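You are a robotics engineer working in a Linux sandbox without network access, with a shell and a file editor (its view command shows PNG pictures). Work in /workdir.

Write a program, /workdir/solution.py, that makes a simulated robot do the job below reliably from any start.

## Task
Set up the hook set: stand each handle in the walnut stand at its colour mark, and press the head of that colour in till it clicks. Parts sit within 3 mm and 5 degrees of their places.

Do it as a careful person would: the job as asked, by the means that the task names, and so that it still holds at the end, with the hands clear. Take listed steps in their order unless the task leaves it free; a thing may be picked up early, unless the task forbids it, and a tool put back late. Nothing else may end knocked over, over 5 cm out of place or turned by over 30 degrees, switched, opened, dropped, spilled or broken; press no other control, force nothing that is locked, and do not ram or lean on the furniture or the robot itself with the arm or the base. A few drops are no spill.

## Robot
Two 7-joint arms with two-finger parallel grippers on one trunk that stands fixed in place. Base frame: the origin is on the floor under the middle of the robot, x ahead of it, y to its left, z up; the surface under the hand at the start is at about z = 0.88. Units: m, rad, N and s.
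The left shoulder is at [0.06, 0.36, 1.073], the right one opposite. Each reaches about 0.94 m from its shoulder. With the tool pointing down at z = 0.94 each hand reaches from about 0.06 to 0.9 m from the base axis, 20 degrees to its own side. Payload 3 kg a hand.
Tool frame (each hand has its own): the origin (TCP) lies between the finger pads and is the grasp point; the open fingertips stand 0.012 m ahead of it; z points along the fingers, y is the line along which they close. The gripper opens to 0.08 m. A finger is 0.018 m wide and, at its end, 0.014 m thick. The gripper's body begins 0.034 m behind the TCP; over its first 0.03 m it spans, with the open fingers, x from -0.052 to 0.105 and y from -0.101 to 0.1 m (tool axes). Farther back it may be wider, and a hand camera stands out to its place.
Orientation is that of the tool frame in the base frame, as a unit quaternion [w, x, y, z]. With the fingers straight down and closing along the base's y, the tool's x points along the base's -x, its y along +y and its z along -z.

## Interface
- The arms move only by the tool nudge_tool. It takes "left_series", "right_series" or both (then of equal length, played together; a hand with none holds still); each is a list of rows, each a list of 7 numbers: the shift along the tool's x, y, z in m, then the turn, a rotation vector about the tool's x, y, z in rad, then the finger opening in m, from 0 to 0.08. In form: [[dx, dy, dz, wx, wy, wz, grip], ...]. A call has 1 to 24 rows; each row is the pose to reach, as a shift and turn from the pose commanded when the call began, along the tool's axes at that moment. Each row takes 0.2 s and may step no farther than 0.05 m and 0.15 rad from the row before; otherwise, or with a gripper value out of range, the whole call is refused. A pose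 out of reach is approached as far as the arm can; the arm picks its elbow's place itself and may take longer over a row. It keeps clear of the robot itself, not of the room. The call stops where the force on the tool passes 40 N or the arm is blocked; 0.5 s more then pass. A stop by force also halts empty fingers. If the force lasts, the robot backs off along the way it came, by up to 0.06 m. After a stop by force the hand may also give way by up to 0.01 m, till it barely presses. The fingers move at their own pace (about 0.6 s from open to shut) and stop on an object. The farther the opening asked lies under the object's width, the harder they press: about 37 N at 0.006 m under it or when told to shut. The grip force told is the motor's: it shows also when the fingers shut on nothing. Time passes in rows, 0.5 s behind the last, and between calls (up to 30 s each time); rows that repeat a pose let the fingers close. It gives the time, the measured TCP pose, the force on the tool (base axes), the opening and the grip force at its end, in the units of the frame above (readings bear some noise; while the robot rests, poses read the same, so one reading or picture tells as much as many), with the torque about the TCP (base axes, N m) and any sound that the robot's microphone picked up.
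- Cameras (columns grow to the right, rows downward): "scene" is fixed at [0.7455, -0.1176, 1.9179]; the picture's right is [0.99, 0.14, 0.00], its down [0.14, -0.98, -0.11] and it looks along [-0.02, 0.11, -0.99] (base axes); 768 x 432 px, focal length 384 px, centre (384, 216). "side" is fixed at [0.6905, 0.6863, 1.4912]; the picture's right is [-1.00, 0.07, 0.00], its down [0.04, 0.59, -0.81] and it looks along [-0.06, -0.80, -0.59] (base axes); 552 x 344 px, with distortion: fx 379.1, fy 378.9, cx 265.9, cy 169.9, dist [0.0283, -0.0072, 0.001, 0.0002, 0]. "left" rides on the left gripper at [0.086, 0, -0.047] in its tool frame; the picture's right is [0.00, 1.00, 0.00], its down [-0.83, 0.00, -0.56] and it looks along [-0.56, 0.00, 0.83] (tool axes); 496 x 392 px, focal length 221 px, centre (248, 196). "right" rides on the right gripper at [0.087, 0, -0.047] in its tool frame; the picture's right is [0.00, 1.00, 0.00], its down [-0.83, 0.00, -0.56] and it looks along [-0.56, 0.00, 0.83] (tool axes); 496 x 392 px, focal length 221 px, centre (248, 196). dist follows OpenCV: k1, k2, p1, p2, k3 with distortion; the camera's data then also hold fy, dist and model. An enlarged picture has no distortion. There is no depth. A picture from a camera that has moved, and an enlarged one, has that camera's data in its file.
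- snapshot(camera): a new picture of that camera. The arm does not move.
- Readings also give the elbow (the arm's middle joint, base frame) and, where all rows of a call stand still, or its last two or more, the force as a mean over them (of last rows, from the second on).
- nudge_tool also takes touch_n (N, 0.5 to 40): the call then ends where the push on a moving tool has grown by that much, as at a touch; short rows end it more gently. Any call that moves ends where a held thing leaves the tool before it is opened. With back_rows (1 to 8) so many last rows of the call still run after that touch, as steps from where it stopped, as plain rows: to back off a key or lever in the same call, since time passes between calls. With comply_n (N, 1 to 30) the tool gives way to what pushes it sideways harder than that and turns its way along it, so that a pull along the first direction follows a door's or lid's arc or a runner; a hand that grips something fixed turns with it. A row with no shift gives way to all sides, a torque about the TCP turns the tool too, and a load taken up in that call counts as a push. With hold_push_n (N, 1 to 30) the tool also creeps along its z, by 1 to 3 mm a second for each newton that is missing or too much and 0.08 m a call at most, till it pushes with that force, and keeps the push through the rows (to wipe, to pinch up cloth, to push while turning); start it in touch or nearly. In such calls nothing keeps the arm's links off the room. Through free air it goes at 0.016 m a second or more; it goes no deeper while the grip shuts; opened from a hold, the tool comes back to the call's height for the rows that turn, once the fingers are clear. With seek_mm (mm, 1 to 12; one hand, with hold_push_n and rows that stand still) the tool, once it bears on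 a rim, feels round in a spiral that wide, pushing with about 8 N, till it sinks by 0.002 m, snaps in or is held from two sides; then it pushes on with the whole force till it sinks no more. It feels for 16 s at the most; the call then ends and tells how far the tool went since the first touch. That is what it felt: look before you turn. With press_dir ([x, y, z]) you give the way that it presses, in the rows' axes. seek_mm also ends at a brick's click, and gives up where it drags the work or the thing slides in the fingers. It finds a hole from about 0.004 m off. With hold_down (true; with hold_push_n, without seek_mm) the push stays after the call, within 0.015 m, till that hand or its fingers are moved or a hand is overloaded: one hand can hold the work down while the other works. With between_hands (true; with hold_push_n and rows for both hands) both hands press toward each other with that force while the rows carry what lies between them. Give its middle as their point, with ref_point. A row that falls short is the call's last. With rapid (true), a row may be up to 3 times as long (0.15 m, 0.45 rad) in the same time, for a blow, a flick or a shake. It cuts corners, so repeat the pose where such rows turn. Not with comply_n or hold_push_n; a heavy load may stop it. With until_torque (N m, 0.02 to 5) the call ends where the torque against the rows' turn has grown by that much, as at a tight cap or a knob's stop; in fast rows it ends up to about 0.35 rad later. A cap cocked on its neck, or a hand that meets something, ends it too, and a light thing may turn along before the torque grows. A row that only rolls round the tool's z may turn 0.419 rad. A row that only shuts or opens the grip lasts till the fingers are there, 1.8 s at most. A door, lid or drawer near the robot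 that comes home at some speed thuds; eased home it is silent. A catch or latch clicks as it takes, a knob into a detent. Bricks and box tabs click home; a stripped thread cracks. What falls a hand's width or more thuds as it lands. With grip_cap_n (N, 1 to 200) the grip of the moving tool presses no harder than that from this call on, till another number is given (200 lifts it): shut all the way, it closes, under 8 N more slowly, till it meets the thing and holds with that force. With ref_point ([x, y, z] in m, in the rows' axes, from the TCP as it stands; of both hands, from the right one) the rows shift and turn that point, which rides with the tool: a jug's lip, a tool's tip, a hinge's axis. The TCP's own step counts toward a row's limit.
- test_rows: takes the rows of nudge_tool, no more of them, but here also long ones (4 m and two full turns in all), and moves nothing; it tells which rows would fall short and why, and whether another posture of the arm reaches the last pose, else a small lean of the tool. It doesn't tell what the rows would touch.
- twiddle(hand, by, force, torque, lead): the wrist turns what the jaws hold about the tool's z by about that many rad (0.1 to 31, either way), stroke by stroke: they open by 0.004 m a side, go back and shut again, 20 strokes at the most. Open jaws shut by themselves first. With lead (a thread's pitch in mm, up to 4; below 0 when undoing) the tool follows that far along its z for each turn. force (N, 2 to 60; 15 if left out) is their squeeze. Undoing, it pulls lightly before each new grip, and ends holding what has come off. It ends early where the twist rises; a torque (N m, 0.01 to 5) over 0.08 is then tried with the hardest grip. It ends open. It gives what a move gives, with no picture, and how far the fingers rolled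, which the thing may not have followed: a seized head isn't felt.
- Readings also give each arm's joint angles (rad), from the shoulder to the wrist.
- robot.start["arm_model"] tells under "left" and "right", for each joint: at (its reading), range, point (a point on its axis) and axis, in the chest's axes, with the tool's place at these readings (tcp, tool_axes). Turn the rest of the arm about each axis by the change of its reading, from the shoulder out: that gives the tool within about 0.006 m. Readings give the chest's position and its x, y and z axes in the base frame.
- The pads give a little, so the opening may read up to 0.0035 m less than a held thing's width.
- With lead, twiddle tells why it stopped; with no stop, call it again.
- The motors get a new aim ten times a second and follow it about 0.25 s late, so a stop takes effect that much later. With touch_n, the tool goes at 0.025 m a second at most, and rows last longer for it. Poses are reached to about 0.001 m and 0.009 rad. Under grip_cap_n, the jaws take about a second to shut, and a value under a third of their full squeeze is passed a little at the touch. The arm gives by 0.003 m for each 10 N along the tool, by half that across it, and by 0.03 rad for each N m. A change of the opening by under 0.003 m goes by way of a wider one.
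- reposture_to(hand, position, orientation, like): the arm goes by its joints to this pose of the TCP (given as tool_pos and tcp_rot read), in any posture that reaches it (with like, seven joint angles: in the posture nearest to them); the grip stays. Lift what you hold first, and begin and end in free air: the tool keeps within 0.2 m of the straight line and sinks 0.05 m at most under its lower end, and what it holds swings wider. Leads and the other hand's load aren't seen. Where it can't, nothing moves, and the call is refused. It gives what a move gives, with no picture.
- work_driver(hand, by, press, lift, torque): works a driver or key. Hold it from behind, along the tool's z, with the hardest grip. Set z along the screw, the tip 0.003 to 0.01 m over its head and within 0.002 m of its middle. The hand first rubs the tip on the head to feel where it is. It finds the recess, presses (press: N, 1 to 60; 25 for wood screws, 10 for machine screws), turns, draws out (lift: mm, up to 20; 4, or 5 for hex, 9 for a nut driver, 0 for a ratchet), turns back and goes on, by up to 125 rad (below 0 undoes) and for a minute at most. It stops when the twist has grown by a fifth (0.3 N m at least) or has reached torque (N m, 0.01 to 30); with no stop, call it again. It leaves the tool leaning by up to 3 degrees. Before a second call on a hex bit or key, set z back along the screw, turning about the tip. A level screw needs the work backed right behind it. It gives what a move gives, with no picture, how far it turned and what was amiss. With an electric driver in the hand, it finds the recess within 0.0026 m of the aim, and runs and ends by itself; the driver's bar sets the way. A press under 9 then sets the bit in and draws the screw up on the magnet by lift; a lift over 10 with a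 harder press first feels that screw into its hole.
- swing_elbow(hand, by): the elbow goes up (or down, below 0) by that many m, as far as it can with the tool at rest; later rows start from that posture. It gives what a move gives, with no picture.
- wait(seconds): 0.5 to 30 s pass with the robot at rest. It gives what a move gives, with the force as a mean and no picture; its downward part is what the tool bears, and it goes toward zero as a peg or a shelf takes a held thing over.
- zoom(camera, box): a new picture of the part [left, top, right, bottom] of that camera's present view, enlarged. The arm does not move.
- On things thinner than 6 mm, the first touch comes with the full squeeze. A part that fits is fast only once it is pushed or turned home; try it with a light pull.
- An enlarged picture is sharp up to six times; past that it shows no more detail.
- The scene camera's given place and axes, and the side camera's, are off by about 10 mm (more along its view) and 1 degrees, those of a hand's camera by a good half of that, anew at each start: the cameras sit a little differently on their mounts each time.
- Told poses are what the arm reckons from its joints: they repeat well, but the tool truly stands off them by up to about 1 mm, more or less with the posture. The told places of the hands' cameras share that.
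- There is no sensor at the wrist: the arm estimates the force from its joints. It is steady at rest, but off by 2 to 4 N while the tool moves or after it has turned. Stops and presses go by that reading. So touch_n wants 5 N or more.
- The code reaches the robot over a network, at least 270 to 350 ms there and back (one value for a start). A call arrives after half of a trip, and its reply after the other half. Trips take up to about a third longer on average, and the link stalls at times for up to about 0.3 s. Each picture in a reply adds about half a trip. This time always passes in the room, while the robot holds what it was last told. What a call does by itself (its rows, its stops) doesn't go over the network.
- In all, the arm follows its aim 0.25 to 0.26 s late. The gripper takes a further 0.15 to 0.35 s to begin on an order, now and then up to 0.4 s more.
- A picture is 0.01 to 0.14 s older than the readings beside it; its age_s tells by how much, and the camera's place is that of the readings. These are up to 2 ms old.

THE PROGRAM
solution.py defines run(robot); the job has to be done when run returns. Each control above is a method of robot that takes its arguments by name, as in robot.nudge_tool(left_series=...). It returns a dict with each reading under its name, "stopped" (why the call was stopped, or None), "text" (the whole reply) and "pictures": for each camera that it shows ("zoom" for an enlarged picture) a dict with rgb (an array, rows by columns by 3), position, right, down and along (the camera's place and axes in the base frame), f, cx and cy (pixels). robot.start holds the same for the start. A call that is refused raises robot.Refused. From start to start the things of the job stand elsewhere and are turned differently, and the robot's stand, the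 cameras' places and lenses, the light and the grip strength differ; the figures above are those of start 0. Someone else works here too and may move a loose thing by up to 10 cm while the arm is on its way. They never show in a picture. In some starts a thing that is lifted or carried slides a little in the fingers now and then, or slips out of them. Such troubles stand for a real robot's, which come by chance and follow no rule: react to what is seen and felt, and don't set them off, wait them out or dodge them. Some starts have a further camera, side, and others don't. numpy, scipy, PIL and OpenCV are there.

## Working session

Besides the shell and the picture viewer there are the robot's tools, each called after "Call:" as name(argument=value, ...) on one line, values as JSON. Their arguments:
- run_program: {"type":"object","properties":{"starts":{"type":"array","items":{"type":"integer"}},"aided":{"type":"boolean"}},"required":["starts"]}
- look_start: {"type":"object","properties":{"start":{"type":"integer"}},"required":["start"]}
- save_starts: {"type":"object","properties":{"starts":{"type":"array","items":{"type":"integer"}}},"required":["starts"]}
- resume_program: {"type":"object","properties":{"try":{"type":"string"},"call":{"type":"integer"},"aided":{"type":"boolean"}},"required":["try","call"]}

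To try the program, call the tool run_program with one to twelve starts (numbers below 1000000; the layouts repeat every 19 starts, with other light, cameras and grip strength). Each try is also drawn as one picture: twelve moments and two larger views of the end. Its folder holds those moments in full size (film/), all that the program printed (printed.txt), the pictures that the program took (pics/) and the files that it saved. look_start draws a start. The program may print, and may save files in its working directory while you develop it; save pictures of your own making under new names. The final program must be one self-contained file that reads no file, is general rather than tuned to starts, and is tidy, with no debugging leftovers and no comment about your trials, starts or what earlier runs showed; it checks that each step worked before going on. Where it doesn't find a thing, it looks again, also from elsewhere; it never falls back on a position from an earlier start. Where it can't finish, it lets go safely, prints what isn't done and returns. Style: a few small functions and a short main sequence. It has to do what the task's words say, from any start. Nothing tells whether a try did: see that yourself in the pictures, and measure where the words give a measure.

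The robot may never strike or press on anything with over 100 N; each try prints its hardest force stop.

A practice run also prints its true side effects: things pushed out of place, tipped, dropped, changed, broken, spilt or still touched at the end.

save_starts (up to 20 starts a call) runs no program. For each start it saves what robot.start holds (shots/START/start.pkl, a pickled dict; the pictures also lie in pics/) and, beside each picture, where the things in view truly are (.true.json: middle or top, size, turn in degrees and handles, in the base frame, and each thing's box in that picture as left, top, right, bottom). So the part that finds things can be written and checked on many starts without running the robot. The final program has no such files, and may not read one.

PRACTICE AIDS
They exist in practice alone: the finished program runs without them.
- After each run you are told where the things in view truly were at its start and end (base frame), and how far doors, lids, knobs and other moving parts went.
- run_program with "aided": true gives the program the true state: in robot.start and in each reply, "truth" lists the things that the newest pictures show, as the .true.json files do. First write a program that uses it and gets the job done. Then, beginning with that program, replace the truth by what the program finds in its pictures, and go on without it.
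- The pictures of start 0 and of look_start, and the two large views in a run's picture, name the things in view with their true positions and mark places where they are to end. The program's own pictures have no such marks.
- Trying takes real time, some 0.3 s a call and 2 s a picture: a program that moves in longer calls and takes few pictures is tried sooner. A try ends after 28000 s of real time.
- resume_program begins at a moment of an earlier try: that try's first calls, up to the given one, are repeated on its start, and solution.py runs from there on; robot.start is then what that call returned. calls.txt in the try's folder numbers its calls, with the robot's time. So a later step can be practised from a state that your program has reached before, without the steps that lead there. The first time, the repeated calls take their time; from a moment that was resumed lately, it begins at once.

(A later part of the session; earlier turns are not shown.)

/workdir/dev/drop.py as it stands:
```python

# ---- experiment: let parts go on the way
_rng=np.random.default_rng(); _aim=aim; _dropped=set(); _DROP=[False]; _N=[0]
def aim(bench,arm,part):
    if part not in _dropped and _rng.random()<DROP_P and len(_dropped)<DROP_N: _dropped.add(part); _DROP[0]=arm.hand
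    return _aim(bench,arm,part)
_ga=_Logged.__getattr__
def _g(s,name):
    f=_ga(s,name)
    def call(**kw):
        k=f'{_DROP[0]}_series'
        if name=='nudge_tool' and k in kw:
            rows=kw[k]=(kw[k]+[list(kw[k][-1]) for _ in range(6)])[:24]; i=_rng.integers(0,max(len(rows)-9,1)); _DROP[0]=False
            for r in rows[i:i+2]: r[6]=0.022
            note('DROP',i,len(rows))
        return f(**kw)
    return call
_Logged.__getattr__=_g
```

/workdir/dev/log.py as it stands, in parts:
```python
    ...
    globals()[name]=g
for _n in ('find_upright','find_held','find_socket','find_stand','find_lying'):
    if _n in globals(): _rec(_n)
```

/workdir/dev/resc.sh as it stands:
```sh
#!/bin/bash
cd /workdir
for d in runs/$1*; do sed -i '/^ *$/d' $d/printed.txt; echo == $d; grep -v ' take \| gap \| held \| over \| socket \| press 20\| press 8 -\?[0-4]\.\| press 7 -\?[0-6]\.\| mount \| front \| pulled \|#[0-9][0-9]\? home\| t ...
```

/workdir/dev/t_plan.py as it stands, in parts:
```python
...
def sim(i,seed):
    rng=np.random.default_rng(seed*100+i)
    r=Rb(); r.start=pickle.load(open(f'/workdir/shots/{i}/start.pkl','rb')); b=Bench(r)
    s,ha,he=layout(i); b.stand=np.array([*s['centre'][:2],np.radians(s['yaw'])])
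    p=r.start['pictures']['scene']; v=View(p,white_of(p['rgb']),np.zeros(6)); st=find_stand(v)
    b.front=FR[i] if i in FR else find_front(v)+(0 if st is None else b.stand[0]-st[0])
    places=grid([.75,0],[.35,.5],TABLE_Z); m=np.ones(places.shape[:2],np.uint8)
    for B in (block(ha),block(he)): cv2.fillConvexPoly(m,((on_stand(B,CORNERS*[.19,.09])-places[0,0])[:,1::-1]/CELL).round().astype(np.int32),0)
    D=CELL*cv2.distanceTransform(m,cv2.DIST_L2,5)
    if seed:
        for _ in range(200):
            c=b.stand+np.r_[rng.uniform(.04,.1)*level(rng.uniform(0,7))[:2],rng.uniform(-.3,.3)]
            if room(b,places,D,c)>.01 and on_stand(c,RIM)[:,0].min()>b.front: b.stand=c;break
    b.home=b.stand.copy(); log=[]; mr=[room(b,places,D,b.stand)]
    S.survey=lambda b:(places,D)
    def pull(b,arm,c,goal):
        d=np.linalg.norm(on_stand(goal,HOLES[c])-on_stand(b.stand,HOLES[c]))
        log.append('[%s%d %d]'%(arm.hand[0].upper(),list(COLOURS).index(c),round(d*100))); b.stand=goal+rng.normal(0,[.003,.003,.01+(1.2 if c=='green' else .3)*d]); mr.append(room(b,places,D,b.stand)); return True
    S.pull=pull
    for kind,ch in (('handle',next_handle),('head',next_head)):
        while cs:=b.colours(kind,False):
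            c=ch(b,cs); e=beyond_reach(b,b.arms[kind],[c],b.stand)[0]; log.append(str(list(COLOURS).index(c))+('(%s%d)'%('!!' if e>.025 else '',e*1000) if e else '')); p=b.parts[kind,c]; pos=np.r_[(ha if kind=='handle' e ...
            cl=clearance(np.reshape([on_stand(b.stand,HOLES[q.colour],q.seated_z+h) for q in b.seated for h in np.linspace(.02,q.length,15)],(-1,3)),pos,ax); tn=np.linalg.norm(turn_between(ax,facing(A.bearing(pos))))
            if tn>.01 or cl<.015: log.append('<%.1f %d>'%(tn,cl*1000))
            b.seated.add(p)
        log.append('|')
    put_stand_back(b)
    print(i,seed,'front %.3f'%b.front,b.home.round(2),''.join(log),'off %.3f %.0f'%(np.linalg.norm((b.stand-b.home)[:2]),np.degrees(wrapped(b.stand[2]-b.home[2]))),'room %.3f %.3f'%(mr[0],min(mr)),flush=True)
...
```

```bash
cd /workdir && cat src/40_parts.py src/50_stand.py
```

```text
# ---------------------------------------------------------------- moving the parts

MISSES = 0.0015 * np.array([[0, 0, 0], [0, 0, 0], [0, 1, 0], [0, -1, 0], [1, 0, 0], [-1, 0, 0]])  # allowed for, try by try


def overviews(bench, arm, places):
    """Enlarged views of the table round these places (ahead of its front edge, toward the arm's side)."""
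    for ahead, outward in places:
        middle = np.array([bench.front + ahead, outward * arm.side, TABLE_Z])
        arm.opening = 0.08
        bench.look_down(arm, middle - [0.04, 0.03 * arm.side, 0])
        yield arm.zoom([middle], 0.19), middle


def locate(bench, arm, part):
    """Note all parts of that kind that stand in their block. Tells whether this one is among them."""
    for view, middle in overviews(bench, arm, [(0.2, 0.27), (0.14, 0.17), (0.22, 0.4)]):
        view.erase(stand_bulk(bench.stand))
        for other in (bench.parts[part.kind, c] for c in bench.colours(part.kind, False)):
            foot = find_upright(view, other, other.stored_z, middle, 0.19)
            if foot is not None:
                bench.seen[other] = foot
        if part in bench.seen:
            return True
    return False


def free_axes(bench, arm, pos):
    """The way to turn the gripper at that place so that it is clear of the parts in the stand."""
    obstacles = bench.obstacles()
    choices = [facing(arm.bearing(pos) + turn) for turn in sorted(np.linspace(-0.8, 0.8, 9), key=abs)]
    return max(choices, key=lambda axes: min(clearance(obstacles, pos, axes), 0.008) - 5 * max(arm.overreach(pos, axes), 0))


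def take(arm, part, foot, axes, approach, height=None, axis=UP):
    """Grip a part at that height, or else at its top, coming from the side of approach."""
    height = height or part.grip_at
    pos = foot + height * axis - 0.003 * axes[:, 2] * [1, 1, 0]
    arm.opening = part.width(height) + 0.014
    arm.go((pos + approach, axes))
    arm.move((pos, axes), step=0.004, touch_n=8)
    if np.linalg.norm(arm.pos - pos) < 0.013:
        arm.grip(0.0)
    note('gap', arm.gap, (arm.pos - pos) * 1000)  # dev
    gap = arm.gap
    if not -0.003 < gap - part.width(height) < 0.002:
        let_go(arm, approach)
        raise Trouble(f"no grip on the {part}: the fingers stood {gap * 1000:.0f} mm apart")
    across = arm.axes[:, 1]
    arm.hold(foot - across * ((foot - arm.pos) @ across), unit(axis - across * (axis @ across)))


def let_go(arm, retreat=0.03 * UP):
    arm.held = None
    arm.grip(max(arm.opening, np.clip(arm.gap + 0.012, 0.016, 0.03)))
    arm.shift(retreat, step=0.012)


def fetch(bench, arm, part):
    """Draw a part out of its block."""
    foot = bench.seen.pop(part)
    axes, arm.opening = free_axes(bench, arm, foot + part.grip_at * UP), 0.034
    bench.travel(arm, foot + (part.grip_at + 0.05) * UP, axes)
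    foot = fit_upright(arm.zoom([foot, foot + part.length * UP], 0.025), part, foot)
    note('take', part, foot, DBG.get('found'))  # dev
    if foot is None:
        raise Trouble("it is not where it was seen")
    take(arm, part, foot, axes, 0.03 * UP)
    bench.taken_from[part] = arm.load()[0]
    arm.go((arm.pos + 0.03 * UP, arm.axes), step=0.012)


def see_load(arm, part):
    """Measure how the part sits in the fingers. Tells whether it could be made out."""
    foot, axis = arm.load()
    view = arm.zoom([foot - 0.03 * axis, foot + part.length * axis], 0.018)
    pose = find_held(view, part, foot, axis, arm.pos, arm.axes[:, 1])
    note('held', part, DBG['held'][0] * 1000, DBG['held'][1], DBG['free'][2] * 1000)  # dev
    if pose is not None:
        arm.hold(*pose)
    return pose is not None


def see_mouth(bench, arm, part):
    """The middle of the part's hole or socket, or None where a handle does not show."""
    mouth, handle = bench.mouth(part), bench.parts["handle", part.colour]
    if part is handle:
        return mouth
    foot = fit_upright(arm.zoom([mouth], 0.04), handle, mouth - handle.length * UP)
    note('socket', foot if foot is None else (foot - mouth)[:2] * 1000, DBG['found'])  # dev
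    return None if foot is None else foot + handle.length * UP


def aim(bench, arm, part):
    """Carry the part upright to just short of its hole or socket. Gives the middle of that as seen from there."""
    for swing in (0.0, 0.9, -0.9, 0.0):
        mouth = bench.mouth(part)
        if arm.distance(mouth) > REACH + 0.018:
            raise Trouble("its place is out of reach")
        short = np.append(mouth[:2], bench.clear_z()) - 0.05 * level(arm.bearing(mouth) + swing)
        bench.travel(arm, *arm.standing(short))
        bench.see_stand(arm)
        see_load(arm, part)
        foot, axis = arm.load()
        if np.linalg.norm((foot - bench.mouth(part))[:2]) < 0.07 and axis @ UP > np.cos(0.05):
            mouth = see_mouth(bench, arm, part)
            if mouth is not None:
                return mouth
    raise Trouble("it does not come in line with its place")


def press(arm, to_z, force, step):
    """Lower the held part till it bears with that force. Gives how far above a height its foot then is."""
    arm.shift((to_z - 0.01 - force / 1000 - arm.load()[0][2]) * UP, step=step, touch_n=force)
    note('press', force, (arm.load()[0][2] - to_z) * 1000, bool(arm.stopped), arm.clicked)  # dev
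    return arm.load()[0][2] - to_z


def hover(bench, arm, mouth):
    """Bring the held part down, upright, to just over a mouth."""
    pos, axes = arm.standing(mouth + 0.008 * UP)
    bench.travel(arm, pos + (bench.clear_z() - mouth[2] - 0.008) * UP, axes)
    free = arm.move(arm.in_reach(pos + 0.025 * UP, axes), (pos, axes), step=0.005, touch_n=8)
    for _ in range(3):
        if free and np.linalg.norm((arm.pos - pos)[:2]) > 0.0005:
            free = arm.move((pos, axes))
    note('over', (arm.load()[0] - mouth) * 1000)  # dev
    return free


def push_home(arm, part):
    """Push the held part into the mouth under it. Tells whether it is home."""
    if part.kind == "handle":
        return abs(press(arm, part.seated_z, 8, 0.004)) < 0.005
    arm.clicked = False
    if abs(press(arm, part.seated_z, 7, 0.002)) < PEG - 0.003:
        for force in (20, 30):
            if not arm.clicked:
                press(arm, part.seated_z, force, 0.003)
    return arm.clicked


def put_away(bench, arm, part):
    """Stand the held part in its block again."""
    foot = bench.taken_from[part]
    bench.travel(arm, *arm.standing(np.append(foot[:2], bench.clear_z())))
    see_load(arm, part)
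    for miss in MISSES:
        if hover(bench, arm, foot + part.sunk * UP + miss) and press(arm, foot[2], 7, 0.003) < 0.007:
            break
    let_go(arm)


def install(bench, arm, part):
    """Take a part from its block to its place, or else back again."""
    try:
        fetch(bench, arm, part)
        for miss in MISSES:
            if hover(bench, arm, aim(bench, arm, part) + miss) and push_home(arm, part):
                bench.seated.add(part)
                let_go(arm)
                return
            arm.go((arm.pos + 0.02 * UP, arm.axes), step=0.01)
        raise Trouble("it does not go in")
    finally:
        if arm.held:
            put_away(bench, arm, part)


# ---------------------------------------------------------------- moving the stand

SIDE_LEAN = np.radians(55)  # of the fingers, to grip a handle below its head
FEET = CORNERS * [0.29, 0.05]


@cache
def spin_table(colour):
    """Directions of a pull at that hole, and the turn per metre at which the stand's feet then slide least."""
    angles, spins = np.radians(np.arange(0, 360, 3)), np.linspace(-8, 8, 321)
    ways = np.c_[np.cos(angles), np.sin(angles)]
    slides = ways[:, None, None] + spins[:, None, None] * (FEET - HOLES[colour])[:, ::-1] * [-1, 1]
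    return angles, spins[np.linalg.norm(slides, axis=-1).sum(-1).argmin(1)]


def pulled(stands, colour, shifts):
    """Where stands slide to when the hole of that colour is pulled by small shifts."""
    spins = np.interp(np.arctan2(shifts[:, 1], shifts[:, 0]) - stands[:, 2], *spin_table(colour), period=2 * np.pi)
    turned = (stands[:, 2] + spins * np.linalg.norm(shifts, axis=1))[:, None] * UP
    middles = on_stand(stands, HOLES[colour]) - on_stand(turned, HOLES[colour])
    return np.c_[middles[:, :2] + shifts, turned[:, 2]]


def wrapped(angle):
    return (angle + np.pi) % (2 * np.pi) - np.pi


def grip_yaw(bench, arm, colour, stands):
    """The yaw at which the arm can grip that seated handle with its palm clear of the others, else nan."""
    hooks = bench.colours("head", True)
    others, widest, reach = (bench.colours("handle", True), 1.5, 0.92) if colour in hooks else (hooks, 1.15, 0.89)
    place = on_stand(stands, HOLES[colour])
    yaw = bearing = arm.bearing(place)
    sides = {HOLES[c][0] < HOLES[colour][0] for c in others if c != colour}
    for side in sides:
        toward = stands[..., 2] + np.pi * side
        yaw = wrapped(toward + np.clip(wrapped(bearing - toward), -widest, widest))
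    return np.where((arm.distance(place) < reach) & (abs(yaw - bearing) < 0.45) & (len(sides) < 2), yaw, np.nan)


def survey(bench):
    """Look at what else is on the table. Gives a grid of places and how far each is from such things."""
    places, taken = grid([0.75, 0.0], [0.35, 0.5], TABLE_Z), False
    for arm in bench.arms.values():
        arm.opening = 0.08
        bench.park(arm)
    for arm in bench.arms.values():
        taken = taken | find_clutter(arm.snapshot().erase(stand_bulk(bench.stand)), places)
    taken &= places[..., 0] > bench.front + 0.006
    for part, (foot, axis) in bench.fallen.items():
        for point in np.linspace(foot, foot + part.length * axis, 12)[1:-1]:
            taken |= np.linalg.norm((places - point)[..., :2], axis=-1) < 0.007
    return places, CELL * cv2.distanceTransform((~taken).astype(np.uint8), cv2.DIST_L2, 5)


def room(bench, places, distances, stands):
    """How far stands are from touching a thing or the wall, or from losing a foot over the table's edge."""
    rims = on_stand(stands[..., None, :], RIM)
    cells = np.clip((rims - places[0, 0])[..., :2] / CELL, 0, np.array(distances.shape) - 1).astype(int)
    return np.min([distances[cells[..., 0], cells[..., 1]].min(-1),
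                   bench.front + TABLE_DEPTH - rims[..., 0].max(-1), rims[..., 0].min(-1) - bench.front + 0.022], 0)


def plan_pull(bench, flaw, places, distances):
    """The first of up to three pulls that lessen flaw(stands) most, as (arm, colour, stand after it), or None."""
    # The wrist comes low for a handle that bears its head, so the arm's block has to be empty for that.
    grips = [(arm, c) for kind, arm in bench.arms.items() for c in bench.colours("handle", True)
             if c in bench.colours("head", False) or not bench.colours(kind, False)]
    ways = 0.01 * np.array([level(a)[:2] for a in np.arange(24) * np.pi / 12])
    least = np.clip(room(bench, places, distances, bench.stand) - 0.002, 0.003, 0.015)
    # A plan is a row: the stand at its end, its effort, its first grip and the stand after its first pull.
    plans = np.r_[bench.stand, 0, -1, bench.stand][None]
    for depth in range(3):
        longer = [plans]
        for number, (arm, colour) in enumerate(grips):
            rows = plans[np.isfinite(grip_yaw(bench, arm, colour, plans[:, :3]))]
            rows, shifts = np.repeat(rows, len(ways), 0), np.tile(ways, (len(rows), 1))
            rows[:, 3] += 0.02
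            effort = 0.001 if HOLES[colour][0] else 0.005  # pulled at its middle, the stand may swing either way
            for _ in range(12):
                stands = pulled(rows[:, :3], colour, shifts)
                first = rows[:, 4:] if depth else np.c_[np.full(len(rows), number), stands]
                free = np.isfinite(grip_yaw(bench, arm, colour, stands)) & (room(bench, places, distances, stands) > least)
                rows, shifts = np.c_[stands, rows[:, 3] + effort + 0.0002 * depth, first][free], shifts[free]
                longer.append(rows)
        plans = np.vstack(longer)
        plans = plans[np.argsort(flaw(plans[:, :3]) + plans[:, 3])]
        plans = plans[np.sort(np.unique((plans[:, :3] / [0.03, 0.03, 0.2]).round(), axis=0, return_index=True)[1])[:40]]
    return (*grips[int(plans[0, 4])], plans[0, 5:]) if plans[0, 4] >= 0 else None


def pull(bench, arm, colour, goal):
    """Slide the stand toward a goal by the seated handle of that colour. Tells whether it went freely."""
    handle, stand = bench.parts["handle", colour], bench.stand
    foot, end = (on_stand(s, HOLES[colour], handle.seated_z) for s in (stand, goal))
    yaws = [grip_yaw(bench, arm, colour, s) for s in (stand, goal)]
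    from_side = colour in bench.colours("head", True)
    first, last = (facing(yaw, SIDE_LEAN if from_side else LEAN) for yaw in yaws)
    approach, retreat = (-0.035 * level(yaw) if from_side else 0.03 * UP for yaw in yaws)
    arm.opening = 0.03
    bench.travel(arm, np.append((foot - 0.04 * level(yaws[0]))[:2], HOOK_TOP + 0.05), first)
    bench.see_stand(arm)
    if apart(bench.stand, stand) > 0.01:
        return True
    foot = on_stand(bench.stand, HOLES[colour], handle.seated_z)
    take(arm, handle, foot, first, approach)
    lifted, give = arm.pos + 0.003 * UP, 0.006 * unit(end - foot)
    free = False
    with suppress(Trouble):
        arm.go((lifted, first), (lifted + end - foot + give, last), step=0.005, touch_n=18)
        free = arm.shift(-give - 0.002 * UP)
    note('pull', arm.hand, colour, bench.stand, end - foot, goal, None if free else 'JAM')  # dev
    let_go(arm, retreat)
    arm.shift(0.11 * UP - 0.03 * level(yaws[1]))
    bench.see_stand(arm, dragged=True)
    note('pulled', bench.stand, bench.stand - goal)  # dev
    return free


def beyond_reach(bench, arm, colours, stands, margin=0.0):
    """For each of these holes, by how much it is too far from the arm or too near the table's edge."""
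    holes = on_stand(stands[..., None, :], np.array([HOLES[c] for c in colours]))
    return np.maximum(np.maximum(arm.distance(holes) - REACH, bench.front + 0.005 - holes[..., 0]) + margin, 0)


def astray(bench, stands, margin=0.0):
    """By how much stands are shifted, and their ends turned, too far out of the stand's own place."""
    shift = np.linalg.norm((stands - bench.home)[..., :2], axis=-1)
    turn = abs(wrapped(stands[..., 2] - bench.home[2]))
    return np.maximum(np.stack([shift - 0.04, 0.1 * (turn - 0.35)], -1) + margin, 0)


def slide_stand(bench, faults, enough):
    """Slide the stand so as to lessen faults(stands, margin), till enough(faults) or no pull helps."""
    def flaw(stands):
        return (np.sum(3 * faults(stands, 0.015) + 0.05 * (faults(stands, 0.004) > 0), -1)
                + 0.2 * astray(bench, stands, 0.04).sum(-1))

    jams = 0
    for _ in range(8):
        if enough(faults(bench.stand, 0.0)) or jams == 3:
            return
        plan = plan_pull(bench, flaw, *survey(bench))
        if plan is None:
            return
        jams += not pull(bench, *plan)


def put_stand_back(bench):
    slide_stand(bench, partial(astray, bench), lambda faults: not faults.any())
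```

```bash
cd /workdir && cat src/55_fallen.py src/60_job.py
```

```text
# ---------------------------------------------------------------- picking up a part that has slipped out

MEETING = np.array([0.62, 0.0, 1.22])  # where a part goes from hand to hand
LOW_GRIP, HIGH_GRIP = 0.019, 0.062


def without_twins(bench, view, part):
    """That view with the mark and the seated handle of the part's colour painted out."""
    handle = bench.parts["handle", part.colour]
    if handle in bench.seated:
        view.erase(bench.seat(handle) + handle.bulk)
    return view.erase(on_stand(bench.stand, HOLES[part.colour] + MARK_OFFSET + CORNERS * (MARK_SIZE + 0.004)))


def see_fallen(bench, part):
    """Search the table for a lying part, and measure its foot and axis from close by."""
    own, other = sorted(bench.arms.values(), key=lambda arm: arm is not bench.arms[part.kind])
    places = [(0.2, 0.15), (0.2, 0.38), (0.33, 0.2), (0.1, 0.0)]
    for view, middle in chain(overviews(bench, own, places), overviews(bench, other, places)):
        spotted = spot_lying([without_twins(bench, view, part)], part, middle, 0.22)
        note('spotted', part, spotted, DBG['spot'])  # dev
        if spotted is None:
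            continue
        arm, views = min(own, other, key=lambda arm: arm.distance(spotted[0])), []
        for offset in ([0.0, -0.04, 0], [-0.05, 0.0, 0], [0.0, 0.04, 0]):
            bench.look_down(arm, spotted[0] + offset, bench.clear_z() + 0.02)
            views.append(without_twins(bench, arm.zoom([spotted[0]], 0.075), part))
        pose = find_lying(views, part, spotted[0])
        note('lying', part, pose, DBG['spot'], DBG.get('lying'))  # dev
        if pose is not None:
            bench.fallen[part] = pose
            return pose
    raise Trouble("it is not to be seen")


def crowding(place, stands, margin=0.0):
    """By how much stands are too near a place for the gripper to get there."""
    distances = np.linalg.norm((on_stand(stands[..., None, :], RIM) - place)[..., :2], axis=-1)
    return 3 * np.maximum(0.085 + margin - distances.min(-1, keepdims=True), 0)


def plan_pick(bench, part, foot, axis):
    """An arm, a height on the lying part and a free way down to it, with the fingers as upright as may be."""
    places, distances = (cells[::3, ::3] for cells in survey(bench))
    wall = places[places[..., 0] > bench.front + TABLE_DEPTH - 0.01]
    obstacles = np.vstack([bench.obstacles(), places.reshape(-1, 3) + 0.003 * UP, places[distances < 0.005] + 0.03 * UP]
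                          + [wall + height * UP for height in (0.05, 0.1)]
                          + [stored + other.bulk for other, stored in bench.seen.items()])
    obstacles = obstacles[np.linalg.norm(obstacles - foot, axis=1) < 0.28]
    for lean, roll, arm, flip in product((0, 0.25, 0.5, 0.75), (0, 0.2, -0.2), bench.arms.values(), (np.pi, 0)):
        height = HIGH_GRIP if arm is bench.arms[part.kind] else LOW_GRIP
        pos = foot + height * axis + 0.005 * UP
        axes = Rotation.from_rotvec(roll * axis).as_matrix() @ facing(np.arctan2(axis[1], axis[0]) + flip, lean)
        path = [arm.in_reach(pos + rise * UP, axes) for rise in (0.2, 0.14, 0.08, 0.03)]
        if arm.overreach(pos, axes) < 0 and all(clearance(obstacles, *pose) > 0 for pose in path + [(pos, axes)]):
            note('pick', arm.hand, lean, roll, flip)  # dev
            return arm, height, path
    raise Trouble("it lies where no hand gets at it")


def pick_up(bench, part):
    """Lift a lying part, after sliding the stand out of the way. Gives the arm that holds it."""
    foot, axis = see_fallen(bench, part)
    stand, middle = bench.stand, foot + axis * part.length / 2
    if middle[2] < STAND_TOP:
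        slide_stand(bench, partial(crowding, middle), lambda faults: not faults.any())
    if bench.stand is not stand:
        foot, axis = see_fallen(bench, part)
    arm, height, path = plan_pick(bench, part, foot, axis)
    axes = path[0][1]
    above = arm.shoulder + 0.55 * level(arm.bearing(foot)) + 0.13 * UP, axes
    arm.reposture(*above)
    arm.go(path[0])
    try:
        arm.go(*path[1:], step=0.005, touch_n=8)
        take(arm, part, foot, axes, 0.03 * UP, height, axis)
    finally:
        arm.go(*[pose for pose in path[::-1] if pose[0][2] > arm.pos[2]], above, step=0.02)
    del bench.fallen[part]
    return arm


def hand_over(giver, taker, part, height, axes):
    """Hold a part upright before the robot, and let the other hand take it at that height, turned that way."""
    back = np.array([0, 0.12 * taker.side, 0])
    turned = Rotation.align_vectors([UP, back], [giver.held[1], UP], [np.inf, 1])[0].as_matrix()
    pos = MEETING - turned @ giver.held[0]
    giver.reposture(pos - back, turned)
    taker.reposture(MEETING + height * UP + back, axes)
    giver.go((pos, turned), step=0.02)
    note('meet', giver.pos - pos, giver.joints, taker.joints)  # dev
    take(taker, part, giver.load()[0], axes, -0.04 * axes[:, 2], height)
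    let_go(giver, -back)
    taker.go((taker.pos + back, axes), step=0.02)


def rescue(bench, part):
    """Get a fallen part back into its block. It goes from hand to hand till its own arm has it by the top."""
    own, other = sorted(bench.arms.values(), key=lambda arm: arm is not bench.arms[part.kind])
    if pick_up(bench, part) is own:
        hand_over(own, other, part, LOW_GRIP, facing(other.side * np.pi / 2, -np.pi / 2))
    hand_over(other, own, part, part.grip_at, facing(-own.side * np.pi / 2))
    for arm in (other, own):
        arm.reposture(*arm.parking)
    put_away(bench, own, part)


# ---------------------------------------------------------------- the job

def next_handle(bench, colours):
    """The farthest of these holes that is in reach, after drawing the stand nearer where none is."""
    arm = bench.arms["handle"]
    if bench.colours("handle", True):
        slide_stand(bench, partial(beyond_reach, bench, arm, colours), lambda faults: faults.min() == 0)
    return min(colours, key=lambda c: (beyond_reach(bench, arm, [c], bench.stand)[0],
                                       -arm.distance(on_stand(bench.stand, HOLES[c]))))


def next_head(bench, colours):
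    """The next of these sockets from the stand's far end, brought in reach."""
    arm = bench.arms["head"]
    end = max(bench.colours("head", True) or COLOURS,
              key=lambda c: (abs(HOLES[c][0]), arm.distance(on_stand(bench.stand, HOLES[c]))))
    colours = sorted(colours, key=lambda c: abs(HOLES[c][0] - HOLES[end][0]))
    if not beyond_reach(bench, arm, colours, bench.home, 0.02).any():
        put_stand_back(bench)
    slide_stand(bench, partial(beyond_reach, bench, arm, colours[:1] * 3 + colours), lambda faults: faults[0] == 0)
    return colours[0]


def install_all(bench, kind, wanted, choose):
    """Install the parts of these colours. One that has failed twice waits for the others."""
    arm, failures = bench.arms[kind], Counter()
    while colours := [c for c in bench.colours(kind, False) if c in wanted and failures[c] < 5]:
        colours = [c for c in colours if failures[c] < 2] or colours
        part = bench.parts[kind, colours[0]]
        try:
            part = bench.parts[kind, choose(bench, colours)]
            if part in bench.seen or locate(bench, arm, part):
                install(bench, arm, part)
            elif part in bench.taken_from:
                failures[part.colour] += 0.2
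                rescue(bench, part)
            else:
                raise Trouble("it is not to be seen")
        except Trouble as trouble:
            print(f"The {part}: {trouble}")
            note('trouble', bench.robot.snapshot(camera='scene') and '')  # dev
            failures[part.colour] += 1


def inspect(bench):
    """Look at the stand from both sides, and strike off the heads that do not show over their handles."""
    arm = min(bench.arms.values(), key=lambda arm: arm.distance(on_stand(bench.stand, np.zeros(2))))
    unseen = [bench.parts["head", colour] for colour in bench.colours("head", True)]
    bench.look_down(arm, on_stand(bench.stand, MARK_OFFSET))
    bench.see_stand(arm)
    for side in (-0.08, 0.1):
        if unseen:
            bench.look_down(arm, on_stand(bench.stand, np.array([0, side])))
            view = arm.zoom([bench.seat(part) + 0.05 * UP for part in unseen], 0.04)
            unseen = [part for part in unseen if not shows_upright(view, part, bench.seat(part))]
            note('unseen', *unseen, DBG.pop('shares'))  # dev
    bench.seated.difference_update(unseen)


def run(robot):
    bench = Bench(robot)
    try:
        get_ready(bench)
        install_all(bench, "handle", COLOURS, next_handle)
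        install_all(bench, "head", bench.colours("handle", True), next_head)
        put_stand_back(bench)
        inspect(bench)
    except (Trouble, robot.Refused) as trouble:
        print(f"Stopped: {trouble}")
    for arm in bench.arms.values():
        with suppress(Trouble):
            bench.park(arm)
    missing = [str(part) for part in bench.parts.values() if part not in bench.seated]
    print("Not in place: " + ", ".join(missing) if missing else "All seven hooks stand at their marks.")
```

```bash
cd /workdir && sed -i "s/'find_socket',/'spot_lying',/" dev/log.py && cat > build.sh <<'EOF'
#!/bin/bash
# build.sh dev|final|drop P N
cd /workdir
if [ "$1" = final ]; then cat src/*.py | grep -v '# dev$' > solution.py
elif [ "$1" = drop ]; then (cat src/*.py dev/log.py; echo "DROP_P,DROP_N=$2,$3"; cat dev/drop.py) > solution.py
else cat src/*.py dev/log.py > solution.py; fi
python -c "import solution"
EOF
sed -i 's/b\.free_axes(A,pos)/free_axes(b,A,pos)/' dev/t_plan.py; ./build.sh drop 0.25 3; ls runs | tail -5; cat dev/ed.py dev/see.py
```

```text
015_start28
015_start29
015_start7
016_start18
016_start19
def sub(f,a,b):
    f='/workdir/'+f; s=open(f).read(); assert s.count(a)==1,(f,a,s.count(a)); open(f,'w').write(s.replace(a,b))
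def func(f,name,new):
    """replace a top-level def/class"""
    import re
    f='/workdir/'+f; s=open(f).read(); m=re.search(r'^(def|class) '+name+r'\b.*?(?=^\S|\Z)',s,re.S|re.M); assert m,name
    tail='\n\n\n' if m.end()<len(s) else '\n'
    open(f,'w').write(s[:m.start()]+(new.strip('\n')+tail if new.strip() else '')+s[m.end():])
"""see.py run cols width n n n  -> /tmp/a.png montage of pictures by wrapper call number"""
import sys; sys.path.insert(0,'/workdir/dev')
from data import *; from mont import mont
run=glob.glob(f'/workdir/runs/{sys.argv[1]}')[0]; S={e['n']:e['file'] for e in shots(run)}
mont([S[int(n)] for n in sys.argv[4:]],'/tmp/a.png',int(sys.argv[2]),int(sys.argv[3]))
```

Call:
run_program(starts=[0,1,2,3], aided=true)

```text
start 0: the program ran to its end; ended at 1353 s after 906 calls; force stops 0; side effects: hookset handle green is still touched; picture: runs/017_start0/film.png
truly, at the start (base frame, m): walnut hook stand middle [0.792, -0.062, 0.902], turned -62.0 degrees; hook handle middle [0.707, 0.315, 0.932], turned -57.0 degrees; hook handle middle [0.68, 0.268, 0.932], turned -57.0 degrees; hook handle middle [0.76, 0.234, 0.932], turned -57.0 degrees; hook handle middle [0.733, 0.188, 0.932], turned -57.0 degrees; hook handle middle [0.654, 0.308, 0.932], turned -57.0 degrees; hook handle middle [0.734, 0.274, 0.932], turned -57.0 degrees; hook handle middle [0.707, 0.228, 0.932], turned -57.0 degrees; hook head middle [0.786, -0.371, 0.933], turned -89.0 degrees; hook head middle [0.834, -0.346, 0.933], turned -89.0 degrees; hook head middle [0.785, -0.275, 0.933], turned -89.0 degrees; hook head middle [0.833, -0.298, 0.933], turned -89.0 degrees; hook head middle [0.834, -0.394, 0.933], turned -89.0 degrees; hook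 head middle [0.787, -0.419, 0.933], turned -89.0 degrees; hook head middle [0.785, -0.323, 0.933], turned -89.0 degrees; handle block middle [0.714, 0.261, 0.895], turned -57.0 degrees
truly, at the end (base frame, m): walnut hook stand middle [0.791, -0.066, 0.902], turned -58.0 degrees; hook handle middle [0.732, 0.053, 0.938], turned -73.0 degrees; hook handle middle [0.756, 0.016, 0.938], turned -73.0 degrees; hook handle middle [0.779, -0.021, 0.938], turned -78.0 degrees; hook handle middle [0.66, 0.419, 1.183], turned -63.0 degrees; hook handle middle [0.827, -0.096, 0.938], turned -95.0 degrees; hook handle middle [0.817, -0.063, 0.97], turned -85.0 degrees; hook handle middle [0.873, -0.171, 0.938], turned -86.0 degrees; hook head middle [0.786, -0.371, 0.933], turned -89.0 degrees; hook head middle [0.834, -0.346, 0.933], turned -89.0 degrees; hook head middle [0.785, -0.275, 0.933], turned -89.0 degrees; hook head middle [0.833, -0.298, 0.933], turned -89.0 degrees; hook head middle [0.834, -0.394, 0.933], turned -89.0 degrees; hook head middle [0.787, -0.419, 0.933], turned -89.0 degrees; hook head middle [0.785, -0.323, 0.933], turned -89.0 degrees; handle block middle [0.714, 0.26, 0.895], turned -57.0 degrees

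start 1: the program ran to its end; ended at 897 s after 437 calls; force stops 0; side effects: none; picture: runs/017_start1/film.png
truly, at the start (base frame, m): walnut hook stand middle [0.86, -0.056, 0.902], turned 0.0 degrees; hook handle middle [0.806, 0.255, 0.932], turned -123.0 degrees; hook handle middle [0.753, 0.261, 0.932], turned -123.0 degrees; hook handle middle [0.753, 0.174, 0.932], turned -123.0 degrees; hook handle middle [0.7, 0.181, 0.932], turned -123.0 degrees; hook handle middle [0.779, 0.301, 0.932], turned -123.0 degrees; hook handle middle [0.78, 0.215, 0.932], turned -123.0 degrees; hook handle middle [0.727, 0.221, 0.932], turned -123.0 degrees; hook head middle [0.791, -0.318, 0.933], turned -90.0 degrees; hook head middle [0.839, -0.293, 0.933], turned -90.0 degrees; hook head middle [0.79, -0.222, 0.933], turned -90.0 degrees; hook head middle [0.839, -0.245, 0.933], turned -90.0 degrees; hook head middle [0.839, -0.341, 0.933], turned -90.0 degrees; hook head middle [0.792, -0.366, 0.933], turned -90.0 degrees; hook head middle [0.791, -0.27, 0.933], turned -90.0 degrees; handle block middle [0.76, 0.228, 0.895], turned -123.0 degrees
truly, at the end (base frame, m): walnut hook stand middle [0.846, -0.04, 0.902], turned 6.0 degrees; hook handle middle [0.714, -0.041, 0.938], turned -100.0 degrees; hook handle middle [0.758, -0.036, 0.938], turned -141.0 degrees; hook handle middle [0.801, -0.031, 0.938], turned -169.0 degrees; hook handle middle [0.844, -0.026, 0.938], turned -123.0 degrees; hook handle middle [0.888, -0.021, 0.938], turned -142.0 degrees; hook handle middle [0.932, -0.016, 0.938], turned -167.0 degrees; hook handle middle [0.976, -0.011, 0.938], turned -159.0 degrees; hook head middle [0.713, -0.041, 1.013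], turned -69.0 degrees; hook head middle [0.758, -0.036, 1.013], turned -71.0 degrees; hook head middle [0.802, -0.21, 0.909], turned 38.0 degrees; hook head middle [0.844, -0.026, 1.013], turned -126.0 degrees; hook head middle [0.888, -0.021, 1.014], turned -114.0 degrees; hook head middle [0.932, -0.016, 1.014], turned -110.0 degrees; hook head middle [0.977, -0.011, 1.014], turned -94.0 degrees; head block middle [0.815, -0.295, 0.892], turned -90.0 degrees

start 2: the program ran to its end; ended at 206 s after 100 calls; force stops 0; side effects: hookset handle green is still touched; picture: runs/017_start2/film.png
truly, at the start (base frame, m): walnut hook stand middle [0.796, -0.024, 0.902], turned 166.0 degrees; hook handle middle [0.712, 0.361, 0.932], turned -58.0 degrees; hook handle middle [0.684, 0.315, 0.932], turned -58.0 degrees; hook handle middle [0.762, 0.279, 0.932], turned -58.0 degrees; hook handle middle [0.734, 0.234, 0.932], turned -58.0 degrees; hook handle middle [0.658, 0.356, 0.932], turned -58.0 degrees; hook handle middle [0.737, 0.32, 0.932], turned -58.0 degrees; hook handle middle [0.709, 0.274, 0.932], turned -58.0 degrees; hook head middle [0.728, -0.282, 0.933], turned -70.0 degrees; hook head middle [0.765, -0.243, 0.933], turned -70.0 degrees; hook head middle [0.695, -0.191, 0.933], turned -70.0 degrees; hook head middle [0.748, -0.197, 0.933], turned -70.0 degrees; hook head middle [0.781, -0.288, 0.933], turned -70.0 degrees; hook head middle [0.744, -0.327, 0.933], turned -70.0 degrees; hook head middle [0.711, -0.236, 0.933], turned -70.0 degrees; handle block middle [0.717, 0.307, 0.895], turned -58.0 degrees
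truly, at the end (base frame, m): walnut hook stand middle [0.796, -0.024, 0.902], turned 166.0 degrees; hook handle middle [0.712, 0.361, 0.932], turned -58.0 degrees; hook handle middle [0.684, 0.315, 0.932], turned -58.0 degrees; hook handle middle [0.762, 0.279, 0.932], turned -58.0 degrees; hook handle middle [0.658, 0.42, 1.182], turned -11.0 degrees; hook handle middle [0.658, 0.356, 0.932], turned -58.0 degrees; hook handle middle [0.737, 0.32, 0.932], turned -58.0 degrees; hook handle middle [0.709, 0.274, 0.932], turned -58.0 degrees; hook head middle [0.728, -0.282, 0.933], turned -70.0 degrees; hook head middle [0.765, -0.243, 0.933], turned -70.0 degrees; hook head middle [0.695, -0.191, 0.933], turned -70.0 degrees; hook head middle [0.748, -0.197, 0.933], turned -70.0 degrees; hook head middle [0.781, -0.288, 0.933], turned -70.0 degrees; hook head middle [0.744, -0.327, 0.933], turned -70.0 degrees; hook head middle [0.711, -0.236, 0.933], turned -70.0 degrees; handle block middle [0.717, 0.307, 0.895], turned -58.0 degrees

start 3: the program ran to its end; ended at 807 s after 389 calls; force stops 0; side effects: hookset head red is still touched; picture: runs/017_start3/film.png
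truly, at the start (base frame, m): walnut hook stand middle [0.841, 0.059, 0.902], turned -77.0 degrees; hook handle middle [0.832, 0.412, 0.932], turned -98.0 degrees; hook handle middle [0.781, 0.395, 0.932], turned -98.0 degrees; hook handle middle [0.819, 0.317, 0.932], turned -98.0 degrees; hook handle middle [0.768, 0.3, 0.932], turned -98.0 degrees; hook handle middle [0.788, 0.442, 0.932], turned -98.0 degrees; hook handle middle [0.825, 0.364, 0.932], turned -98.0 degrees; hook handle middle [0.774, 0.347, 0.932], turned -98.0 degrees; hook head middle [0.703, -0.283, 0.933], turned -77.0 degrees; hook head middle [0.744, -0.249, 0.933], turned -77.0 degrees; hook head middle [0.682, -0.189, 0.933], turned -77.0 degrees; hook head middle [0.734, -0.202, 0.933], turned -77.0 degrees; hook head middle [0.755, -0.296, 0.933], turned -77.0 degrees; hook head middle [0.713, -0.33, 0.933], turned -77.0 degrees; hook head middle [0.692, -0.236, 0.933], turned -77.0 degrees; head block middle [0.721, -0.254, 0.892], turned -77.0 degrees
truly, at the end (base frame, m): walnut hook stand middle [0.817, 0.023, 0.902], turned -101.0 degrees; hook handle middle [0.856, 0.15, 0.938], turned -141.0 degrees; hook handle middle [0.848, 0.107, 0.938], turned -152.0 degrees; hook handle middle [0.839, 0.064, 0.938], turned -138.0 degrees; hook handle middle [0.831, 0.021, 0.938], turned -140.0 degrees; hook handle middle [0.823, -0.023, 0.938], turned -146.0 degrees; hook handle middle [0.814, -0.066, 0.938], turned -143.0 degrees; hook handle middle [0.806, -0.109, 0.938], turned -146.0 degrees; hook head middle [0.66, -0.418, 1.187], turned -166.0 degrees; hook head middle [0.848, 0.107, 1.013], turned -72.0 degrees; hook head middle [0.839, 0.064, 1.013], turned -85.0 degrees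; hook head middle [0.831, 0.021, 1.013], turned -86.0 degrees; hook head middle [0.823, -0.023, 1.014], turned -79.0 degrees; hook head middle [0.814, -0.066, 1.013], turned -82.0 degrees; hook head middle [0.806, -0.109, 1.013], turned -93.0 degrees; handle block middle [0.801, 0.368, 0.895], turned -98.0 degrees
```

```bash
cd /workdir && dev/resc.sh 017 260 | cut -c1-260 | head -150
```

```text
== runs/017_start0
#42 DROP 6 18
#57 spotted green handle (([0.668, 0.18 , 0.887]), ([-0.9781, 0.2079, 0. ])) 0.9311
#66 lying green handle (([0.7088, 0.1711, 0.8883]), ([-0.981 , 0.1939, -0.0097])) 0.959 [([0.79, 0.62, 0.83]), ([0.44, 0.4 , 0.67])]
The green handle: it lies where no hand gets at it
#154 DROP 10 20
#169 spotted purple handle (([ 0.734, -0.02 , 0.887]), ([-0.0349, 0.9994, 0. ])) 0.6811
#179 lying purple handle None 0.3 [([0.79, 0.62, 0.83]), ([0.44, 0.4 , 0.67])]
#189 spotted purple handle (([0.766, 0.014, 0.887]), ([0.9397, 0.342 , 0. ])) 0.7772
#198 lying purple handle None 0.3 [([0.79, 0.62, 0.83]), ([0.44, 0.4 , 0.67])]
#202 spotted purple handle (([0.738, 0.054, 0.887]), ([0.0349, 0.9994, 0. ])) 0.7153
#212 lying purple handle None 0.3 [([0.79, 0.62, 0.83]), ([0.44, 0.4 , 0.67])]
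#222 spotted purple handle (([ 0.77 , -0.004, 0.887]), ([-0.9781, 0.2079, 0. ])) 0.8181
#231 lying purple handle None 0.3 [([0.79, 0.62, 0.83]), ([0.44, 0.4 , 0.67])]
The purple handle: it is not to be seen
#248 press 8 26.3133 True False
#249 DROP 1 14
#264 spotted blue handle (([ 0.752, -0.068, 0.887]), ([-0.0349, 0.9994, 0. ])) 0.7661
#274 lying blue handle None 0.3059 [([0.04, 0.33, 0.04]), ([0.12, 0.27, 0.19])]
#284 spotted blue handle (([ 0.76 , -0.028, 0.887]), ([0.9903, 0.1392, 0. ])) 0.5647
#294 lying blue handle None 0.3211 [([0.08, 0.02, 0.08]), ([0.12, 0.02, 0.12])]
#297 spotted blue handle (([ 0.75 , -0.018, 0.887]), ([0.2419, 0.9703, 0. ])) 0.5315
#306 lying blue handle None 0.3323 [([0.08, 0.04, 0.08]), ([0.17, 0.02, 0.17])]
#312 spotted blue handle (([0.732, 0.018, 0.887]), ([0.0349, 0.9994, 0. ])) 0.4203
#322 lying blue handle None 0.3 [([0.08, 0.04, 0.08]), ([0.17, 0.02, 0.17])]
#326 spotted blue handle (([ 0.766, -0.036, 0.887]), ([-0.9397, 0.342 , 0. ])) 0.651
#335 lying blue handle None 0.3021 [([0.15, 0. , 0.02]), ([0.15, 0. , 0.04])]
The blue handle: it is not to be seen
#349 spotted purple handle (([ 0.734, -0.022, 0.887]), ([-0.0349, 0.9994, 0. ])) 0.6771
#359 lying purple handle None 0.3 [([0.15, 0. , 0.02]), ([0.15, 0. , 0.04])]
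#369 spotted purple handle (([0.766, 0.014, 0.887]), ([0.9397, 0.342 , 0. ])) 0.7715
#378 lying purple handle None 0.3 [([0.15, 0. , 0.02]), ([0.15, 0. , 0.04])]
#382 spotted purple handle (([0.738, 0.054, 0.887]), ([0.0349, 0.9994, 0. ])) 0.7098
#392 lying purple handle None 0.3 [([0.15, 0. , 0.02]), ([0.15, 0. , 0.04])]
#402 spotted purple handle (([ 0.768, -0.004, 0.887]), ([-0.9781, 0.2079, 0. ])) 0.8047
#411 lying purple handle None 0.3 [([0.15, 0. , 0.02]), ([0.15, 0. , 0.04])]
The purple handle: it is not to be seen
#425 spotted purple handle (([ 0.736, -0.022, 0.887]), ([0.0349, 0.9994, 0. ])) 0.6781
#435 lying purple handle None 0.3 [([0.15, 0. , 0.02]), ([0.15, 0. , 0.04])]
#445 spotted purple handle (([0.766, 0.014, 0.887]), ([0.9397, 0.342 , 0. ])) 0.7665
#454 lying purple handle None 0.3 [([0.15, 0. , 0.02]), ([0.15, 0. , 0.04])]
#458 spotted purple handle (([0.738, 0.054, 0.887]), ([0.0349, 0.9994, 0. ])) 0.7071
#468 lying purple handle None 0.3 [([0.15, 0. , 0.02]), ([0.15, 0. , 0.04])]
#478 spotted purple handle (([ 0.774, -0.006, 0.887]), ([-0.9781, 0.2079, 0. ])) 0.7941
#487 lying purple handle None 0.3 [([0.15, 0. , 0.02]), ([0.15, 0. , 0.04])]
The purple handle: it is not to be seen
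#501 spotted purple handle (([ 0.736, -0.022, 0.887]), ([0.0349, 0.9994, 0. ])) 0.6806
#511 lying purple handle None 0.3 [([0.15, 0. , 0.02]), ([0.15, 0. , 0.04])]
#521 spotted purple handle (([0.766, 0.014, 0.887]), ([0.9397, 0.342 , 0. ])) 0.7704
#530 lying purple handle None 0.3 [([0.15, 0. , 0.02]), ([0.15, 0. , 0.04])]
#534 spotted purple handle (([0.738, 0.048, 0.887]), ([0.0349, 0.9994, 0. ])) 0.7148
#544 lying purple handle None 0.3 [([0.15, 0. , 0.02]), ([0.15, 0. , 0.04])]
#554 spotted purple handle (([ 0.768, -0.004, 0.887]), ([-0.9781, 0.2079, 0. ])) 0.8071
#563 lying purple handle None 0.3 [([0.15, 0. , 0.02]), ([0.15, 0. , 0.04])]
The purple handle: it is not to be seen
#577 spotted blue handle (([ 0.752, -0.07 , 0.887]), ([0.0349, 0.9994, 0. ])) 0.786
#587 lying blue handle None 0.3205 [([0.02, 0.21, 0.06]), ([0.02, 0.29, 0.08])]
#597 spotted blue handle (([ 0.76 , -0.028, 0.887]), ([0.9903, 0.1392, 0. ])) 0.5643
#607 lying blue handle None 0.3203 [([0.06, 0. , 0.06]), ([0.12, 0. , 0.12])]
#610 spotted blue handle (([ 0.75 , -0.018, 0.887]), ([0.2419, 0.9703, 0. ])) 0.532
#619 lying blue handle None 0.3372 [([0.08, 0. , 0.06]), ([0.1 , 0. , 0.08])]
#625 spotted blue handle (([0.732, 0.018, 0.887]), ([0.0349, 0.9994, 0. ])) 0.4194
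#635 lying blue handle None 0.3 [([0.08, 0. , 0.06]), ([0.1 , 0. , 0.08])]
#639 spotted blue handle (([ 0.766, -0.036, 0.887]), ([-0.9397, 0.342 , 0. ])) 0.6424
#648 lying blue handle None 0.3089 [([0.12, 0.02, 0.02]), ([0.12, 0. , 0.02])]
The blue handle: it is not to be seen
#662 spotted blue handle (([ 0.752, -0.07 , 0.887]), ([0.0349, 0.9994, 0. ])) 0.7509
#672 lying blue handle None 0.3221 [([0.06, 0.4 , 0.1 ]), ([0.06, 0.29, 0.1 ])]
#682 spotted blue handle (([ 0.774, -0.026, 0.887]), ([0.9903, 0.1392, 0. ])) 0.5649
#692 lying blue handle None 0.3 [([0.06, 0.4 , 0.1 ]), ([0.06, 0.29, 0.1 ])]
#695 spotted blue handle (([ 0.75 , -0.018, 0.887]), ([0.2419, 0.9703, 0. ])) 0.5374
#704 lying blue handle None 0.3345 [([0.15, 0. , 0.1 ]), ([0.1, 0. , 0.1])]
#710 spotted blue handle (([ 0.73 , -0.004, 0.887]), ([-0.766 , 0.6428, 0. ])) 0.424
#719 lying blue handle None 0.3 [([0.15, 0. , 0.1 ]), ([0.1, 0. , 0.1])]
#722 spotted blue handle (([ 0.766, -0.036, 0.887]), ([-0.9397, 0.342 , 0. ])) 0.6531
#731 lying blue handle None 0.3046 [([0.15, 0. , 0.02]), ([0.12, 0.02, 0.04])]
The blue handle: it is not to be seen
#745 spotted blue handle (([ 0.752, -0.07 , 0.887]), ([0.0349, 0.9994, 0. ])) 0.7897
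#755 lying blue handle None 0.3186 [([0.06, 0.31, 0.06]), ([0.06, 0.25, 0.1 ])]
#765 spotted blue handle (([ 0.76 , -0.028, 0.887]), ([0.9903, 0.1392, 0. ])) 0.5665
#775 lying blue handle None 0.3267 [([0.15, 0.02, 0.12]), ([0.1, 0. , 0.1])]
#778 spotted blue handle (([ 0.75 , -0.018, 0.887]), ([0.2419, 0.9703, 0. ])) 0.5394
#787 lying blue handle None 0.3407 [([0.02, 0.02, 0.1 ]), ([0.08, 0. , 0.08])]
#793 spotted blue handle (([0.732, 0.018, 0.887]), ([0.0349, 0.9994, 0. ])) 0.4106
#803 lying blue handle None 0.3 [([0.02, 0.02, 0.1 ]), ([0.08, 0. , 0.08])]
#807 spotted blue handle (([ 0.766, -0.036, 0.887]), ([-0.9397, 0.342 , 0. ])) 0.6384
#816 lying blue handle None 0.3065 [([0.04, 0. , 0.02]), ([0.12, 0.06, 0.06])]
The blue handle: it is not to be seen
The green handle: it is not where it was seen
#822 unwind left [1.524, -0.878, -1.274, 1.876, -0.653, 1.1, -3.491]
#835 spotted green handle (([0.666, 0.18 , 0.887]), ([-0.9781, 0.2079, 0. ])) 0.9363
#844 lying green handle (([0.7087, 0.1712, 0.8883]), ([-0.981 , 0.1936, -0.0132])) 0.9576 [([0.81, 0.71, 0.81]), ([0.58, 0.56, 0.69])]
#863 spotted green handle (([0.666, 0.18 , 0.887]), ([-0.9781, 0.2079, 0. ])) 0.9379
#872 lying green handle (([0.7088, 0.1711, 0.8885]), ([-0.9807, 0.1953, -0.0092])) 0.9586 [([0.75, 0.62, 0.85]), ([0.54, 0.54, 0.69])]
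#875 pick left 0 0 3.1416
#887 meet [-0.0009 -0.0001 -0.0002] [-0.202, 0.115, 0.534, 1.848, 1.646, 1.25, -1.969] [-0.461, 0.082, 0.548, 1.976, 1.573, 1.478, -2.051]
#896 meet [ 0.0003 -0.0009 0.0002] [-0.274, 0.159, 0.618, 1.895, 1.644, 1.229, -2.051] [-1.707, -0.346, 1.672, 1.433, 0.871, 1.648, 1.625]
Stopped: it found no way there; nothing moved
#905 unwind left [-2.445, -0.485, 1.843, 1.415, 0.92, 1.85, 1.077]
CRASH Traceback (most recent call last):
 File "solution.py", line 1230, in run
 try: _run(_Logged(robot))
 ~~~~^^^^^^^^^^^^^^^^
 File "solution.py", line 1207, in run
 bench.park(arm)
 ~~~~~~~~~~^^^^^
 File "solution.py", line 636, in park
 arm.reposture(pos, axes)
 ~~~~~~~~~~~~~^^^^^^^^^^^
 File "solution.py", line 505, in reposture
 self.read(self.robot.reposture_to(hand=self.hand, position=pos.tolist(), orientation=orientation.tolist(),
 ~~~~~~~~~~~~~~~~~~~~~~~^^^^^^^^^^^^^^^^^^^^^^^^^^^^^^^^^^^^^^^^^^^^^^^^^^^^^^^^^^^^^^^^^^^^^^^^^
 like=POSTURE))
 ^^^^^^^^^^^^^
 File "solution.py", line 1264, in call
 return f(**kw)
 File "solution.py", line 1226, in call
 x=getattr(s._r,name)(**kw); s._put(name,kw,x); return x
 ~~~~~~~~~~~~^^
Refused: it found no way there; nothing moved
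cpu 62.562830447
== runs/017_start1
#76 press 8 31.8614 True False
#107 DROP 4 19
#139 press 8 28.9217 True False
#232 DROP 0 19
#318 unwind left [-1.941, 0.44, 1.993, 2.018, -0.539, 0.824, -2.889]
#369 DROP 0 18
The yellow head: it is not where it was seen
The yellow head: it is not where it was seen
The yellow head: it is not where it was seen
The yellow head: it is not where it was seen
#436 unseen [0.82, 1.0, 1.0, 1.0, 1.0, 1.0]
Not in place: yellow head
cpu 45.135628576
== runs/017_start2
#42 DROP 7 19
#57 spotted green handle (([0.802, 0.118, 0.887]), ([0.9613, 0.2756, 0. ])) 0.9166
#66 lying green handle (([0.759 , 0.1046, 0.889 ]), ([ 0.954 , 0.2999, -0.0075])) 0.9482 [([0.71, 0.9 , 0.73]), ([0.5 , 0.5 , 0.48])]
#69 pick left 0 0 3.1416
#81 meet [-0.0001 -0.0001 0.0004] [-0.452, 0.143, 0.81, 1.845, 1.614, 1.211, -1.972] [-0.469, 0.082, 0.559, 1.979, 1.574, 1.475, -2.049]
#90 meet [ 0.0005 0.0002 -0.0001] [-0.387, 0.18, 0.747, 1.892, 1.623, 1.206, -2.054] [-1.716, -0.344, 1.682, 1.431, 0.869, 1.649, 1.623]
Stopped: it found no way there; nothing moved
#99 unwind left [-2.431, -0.471, 1.84, 1.433, 0.911, 1.84, 1.079]
CRASH Traceback (most recent call last):
 File "solution.py", line 1230, in run
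```

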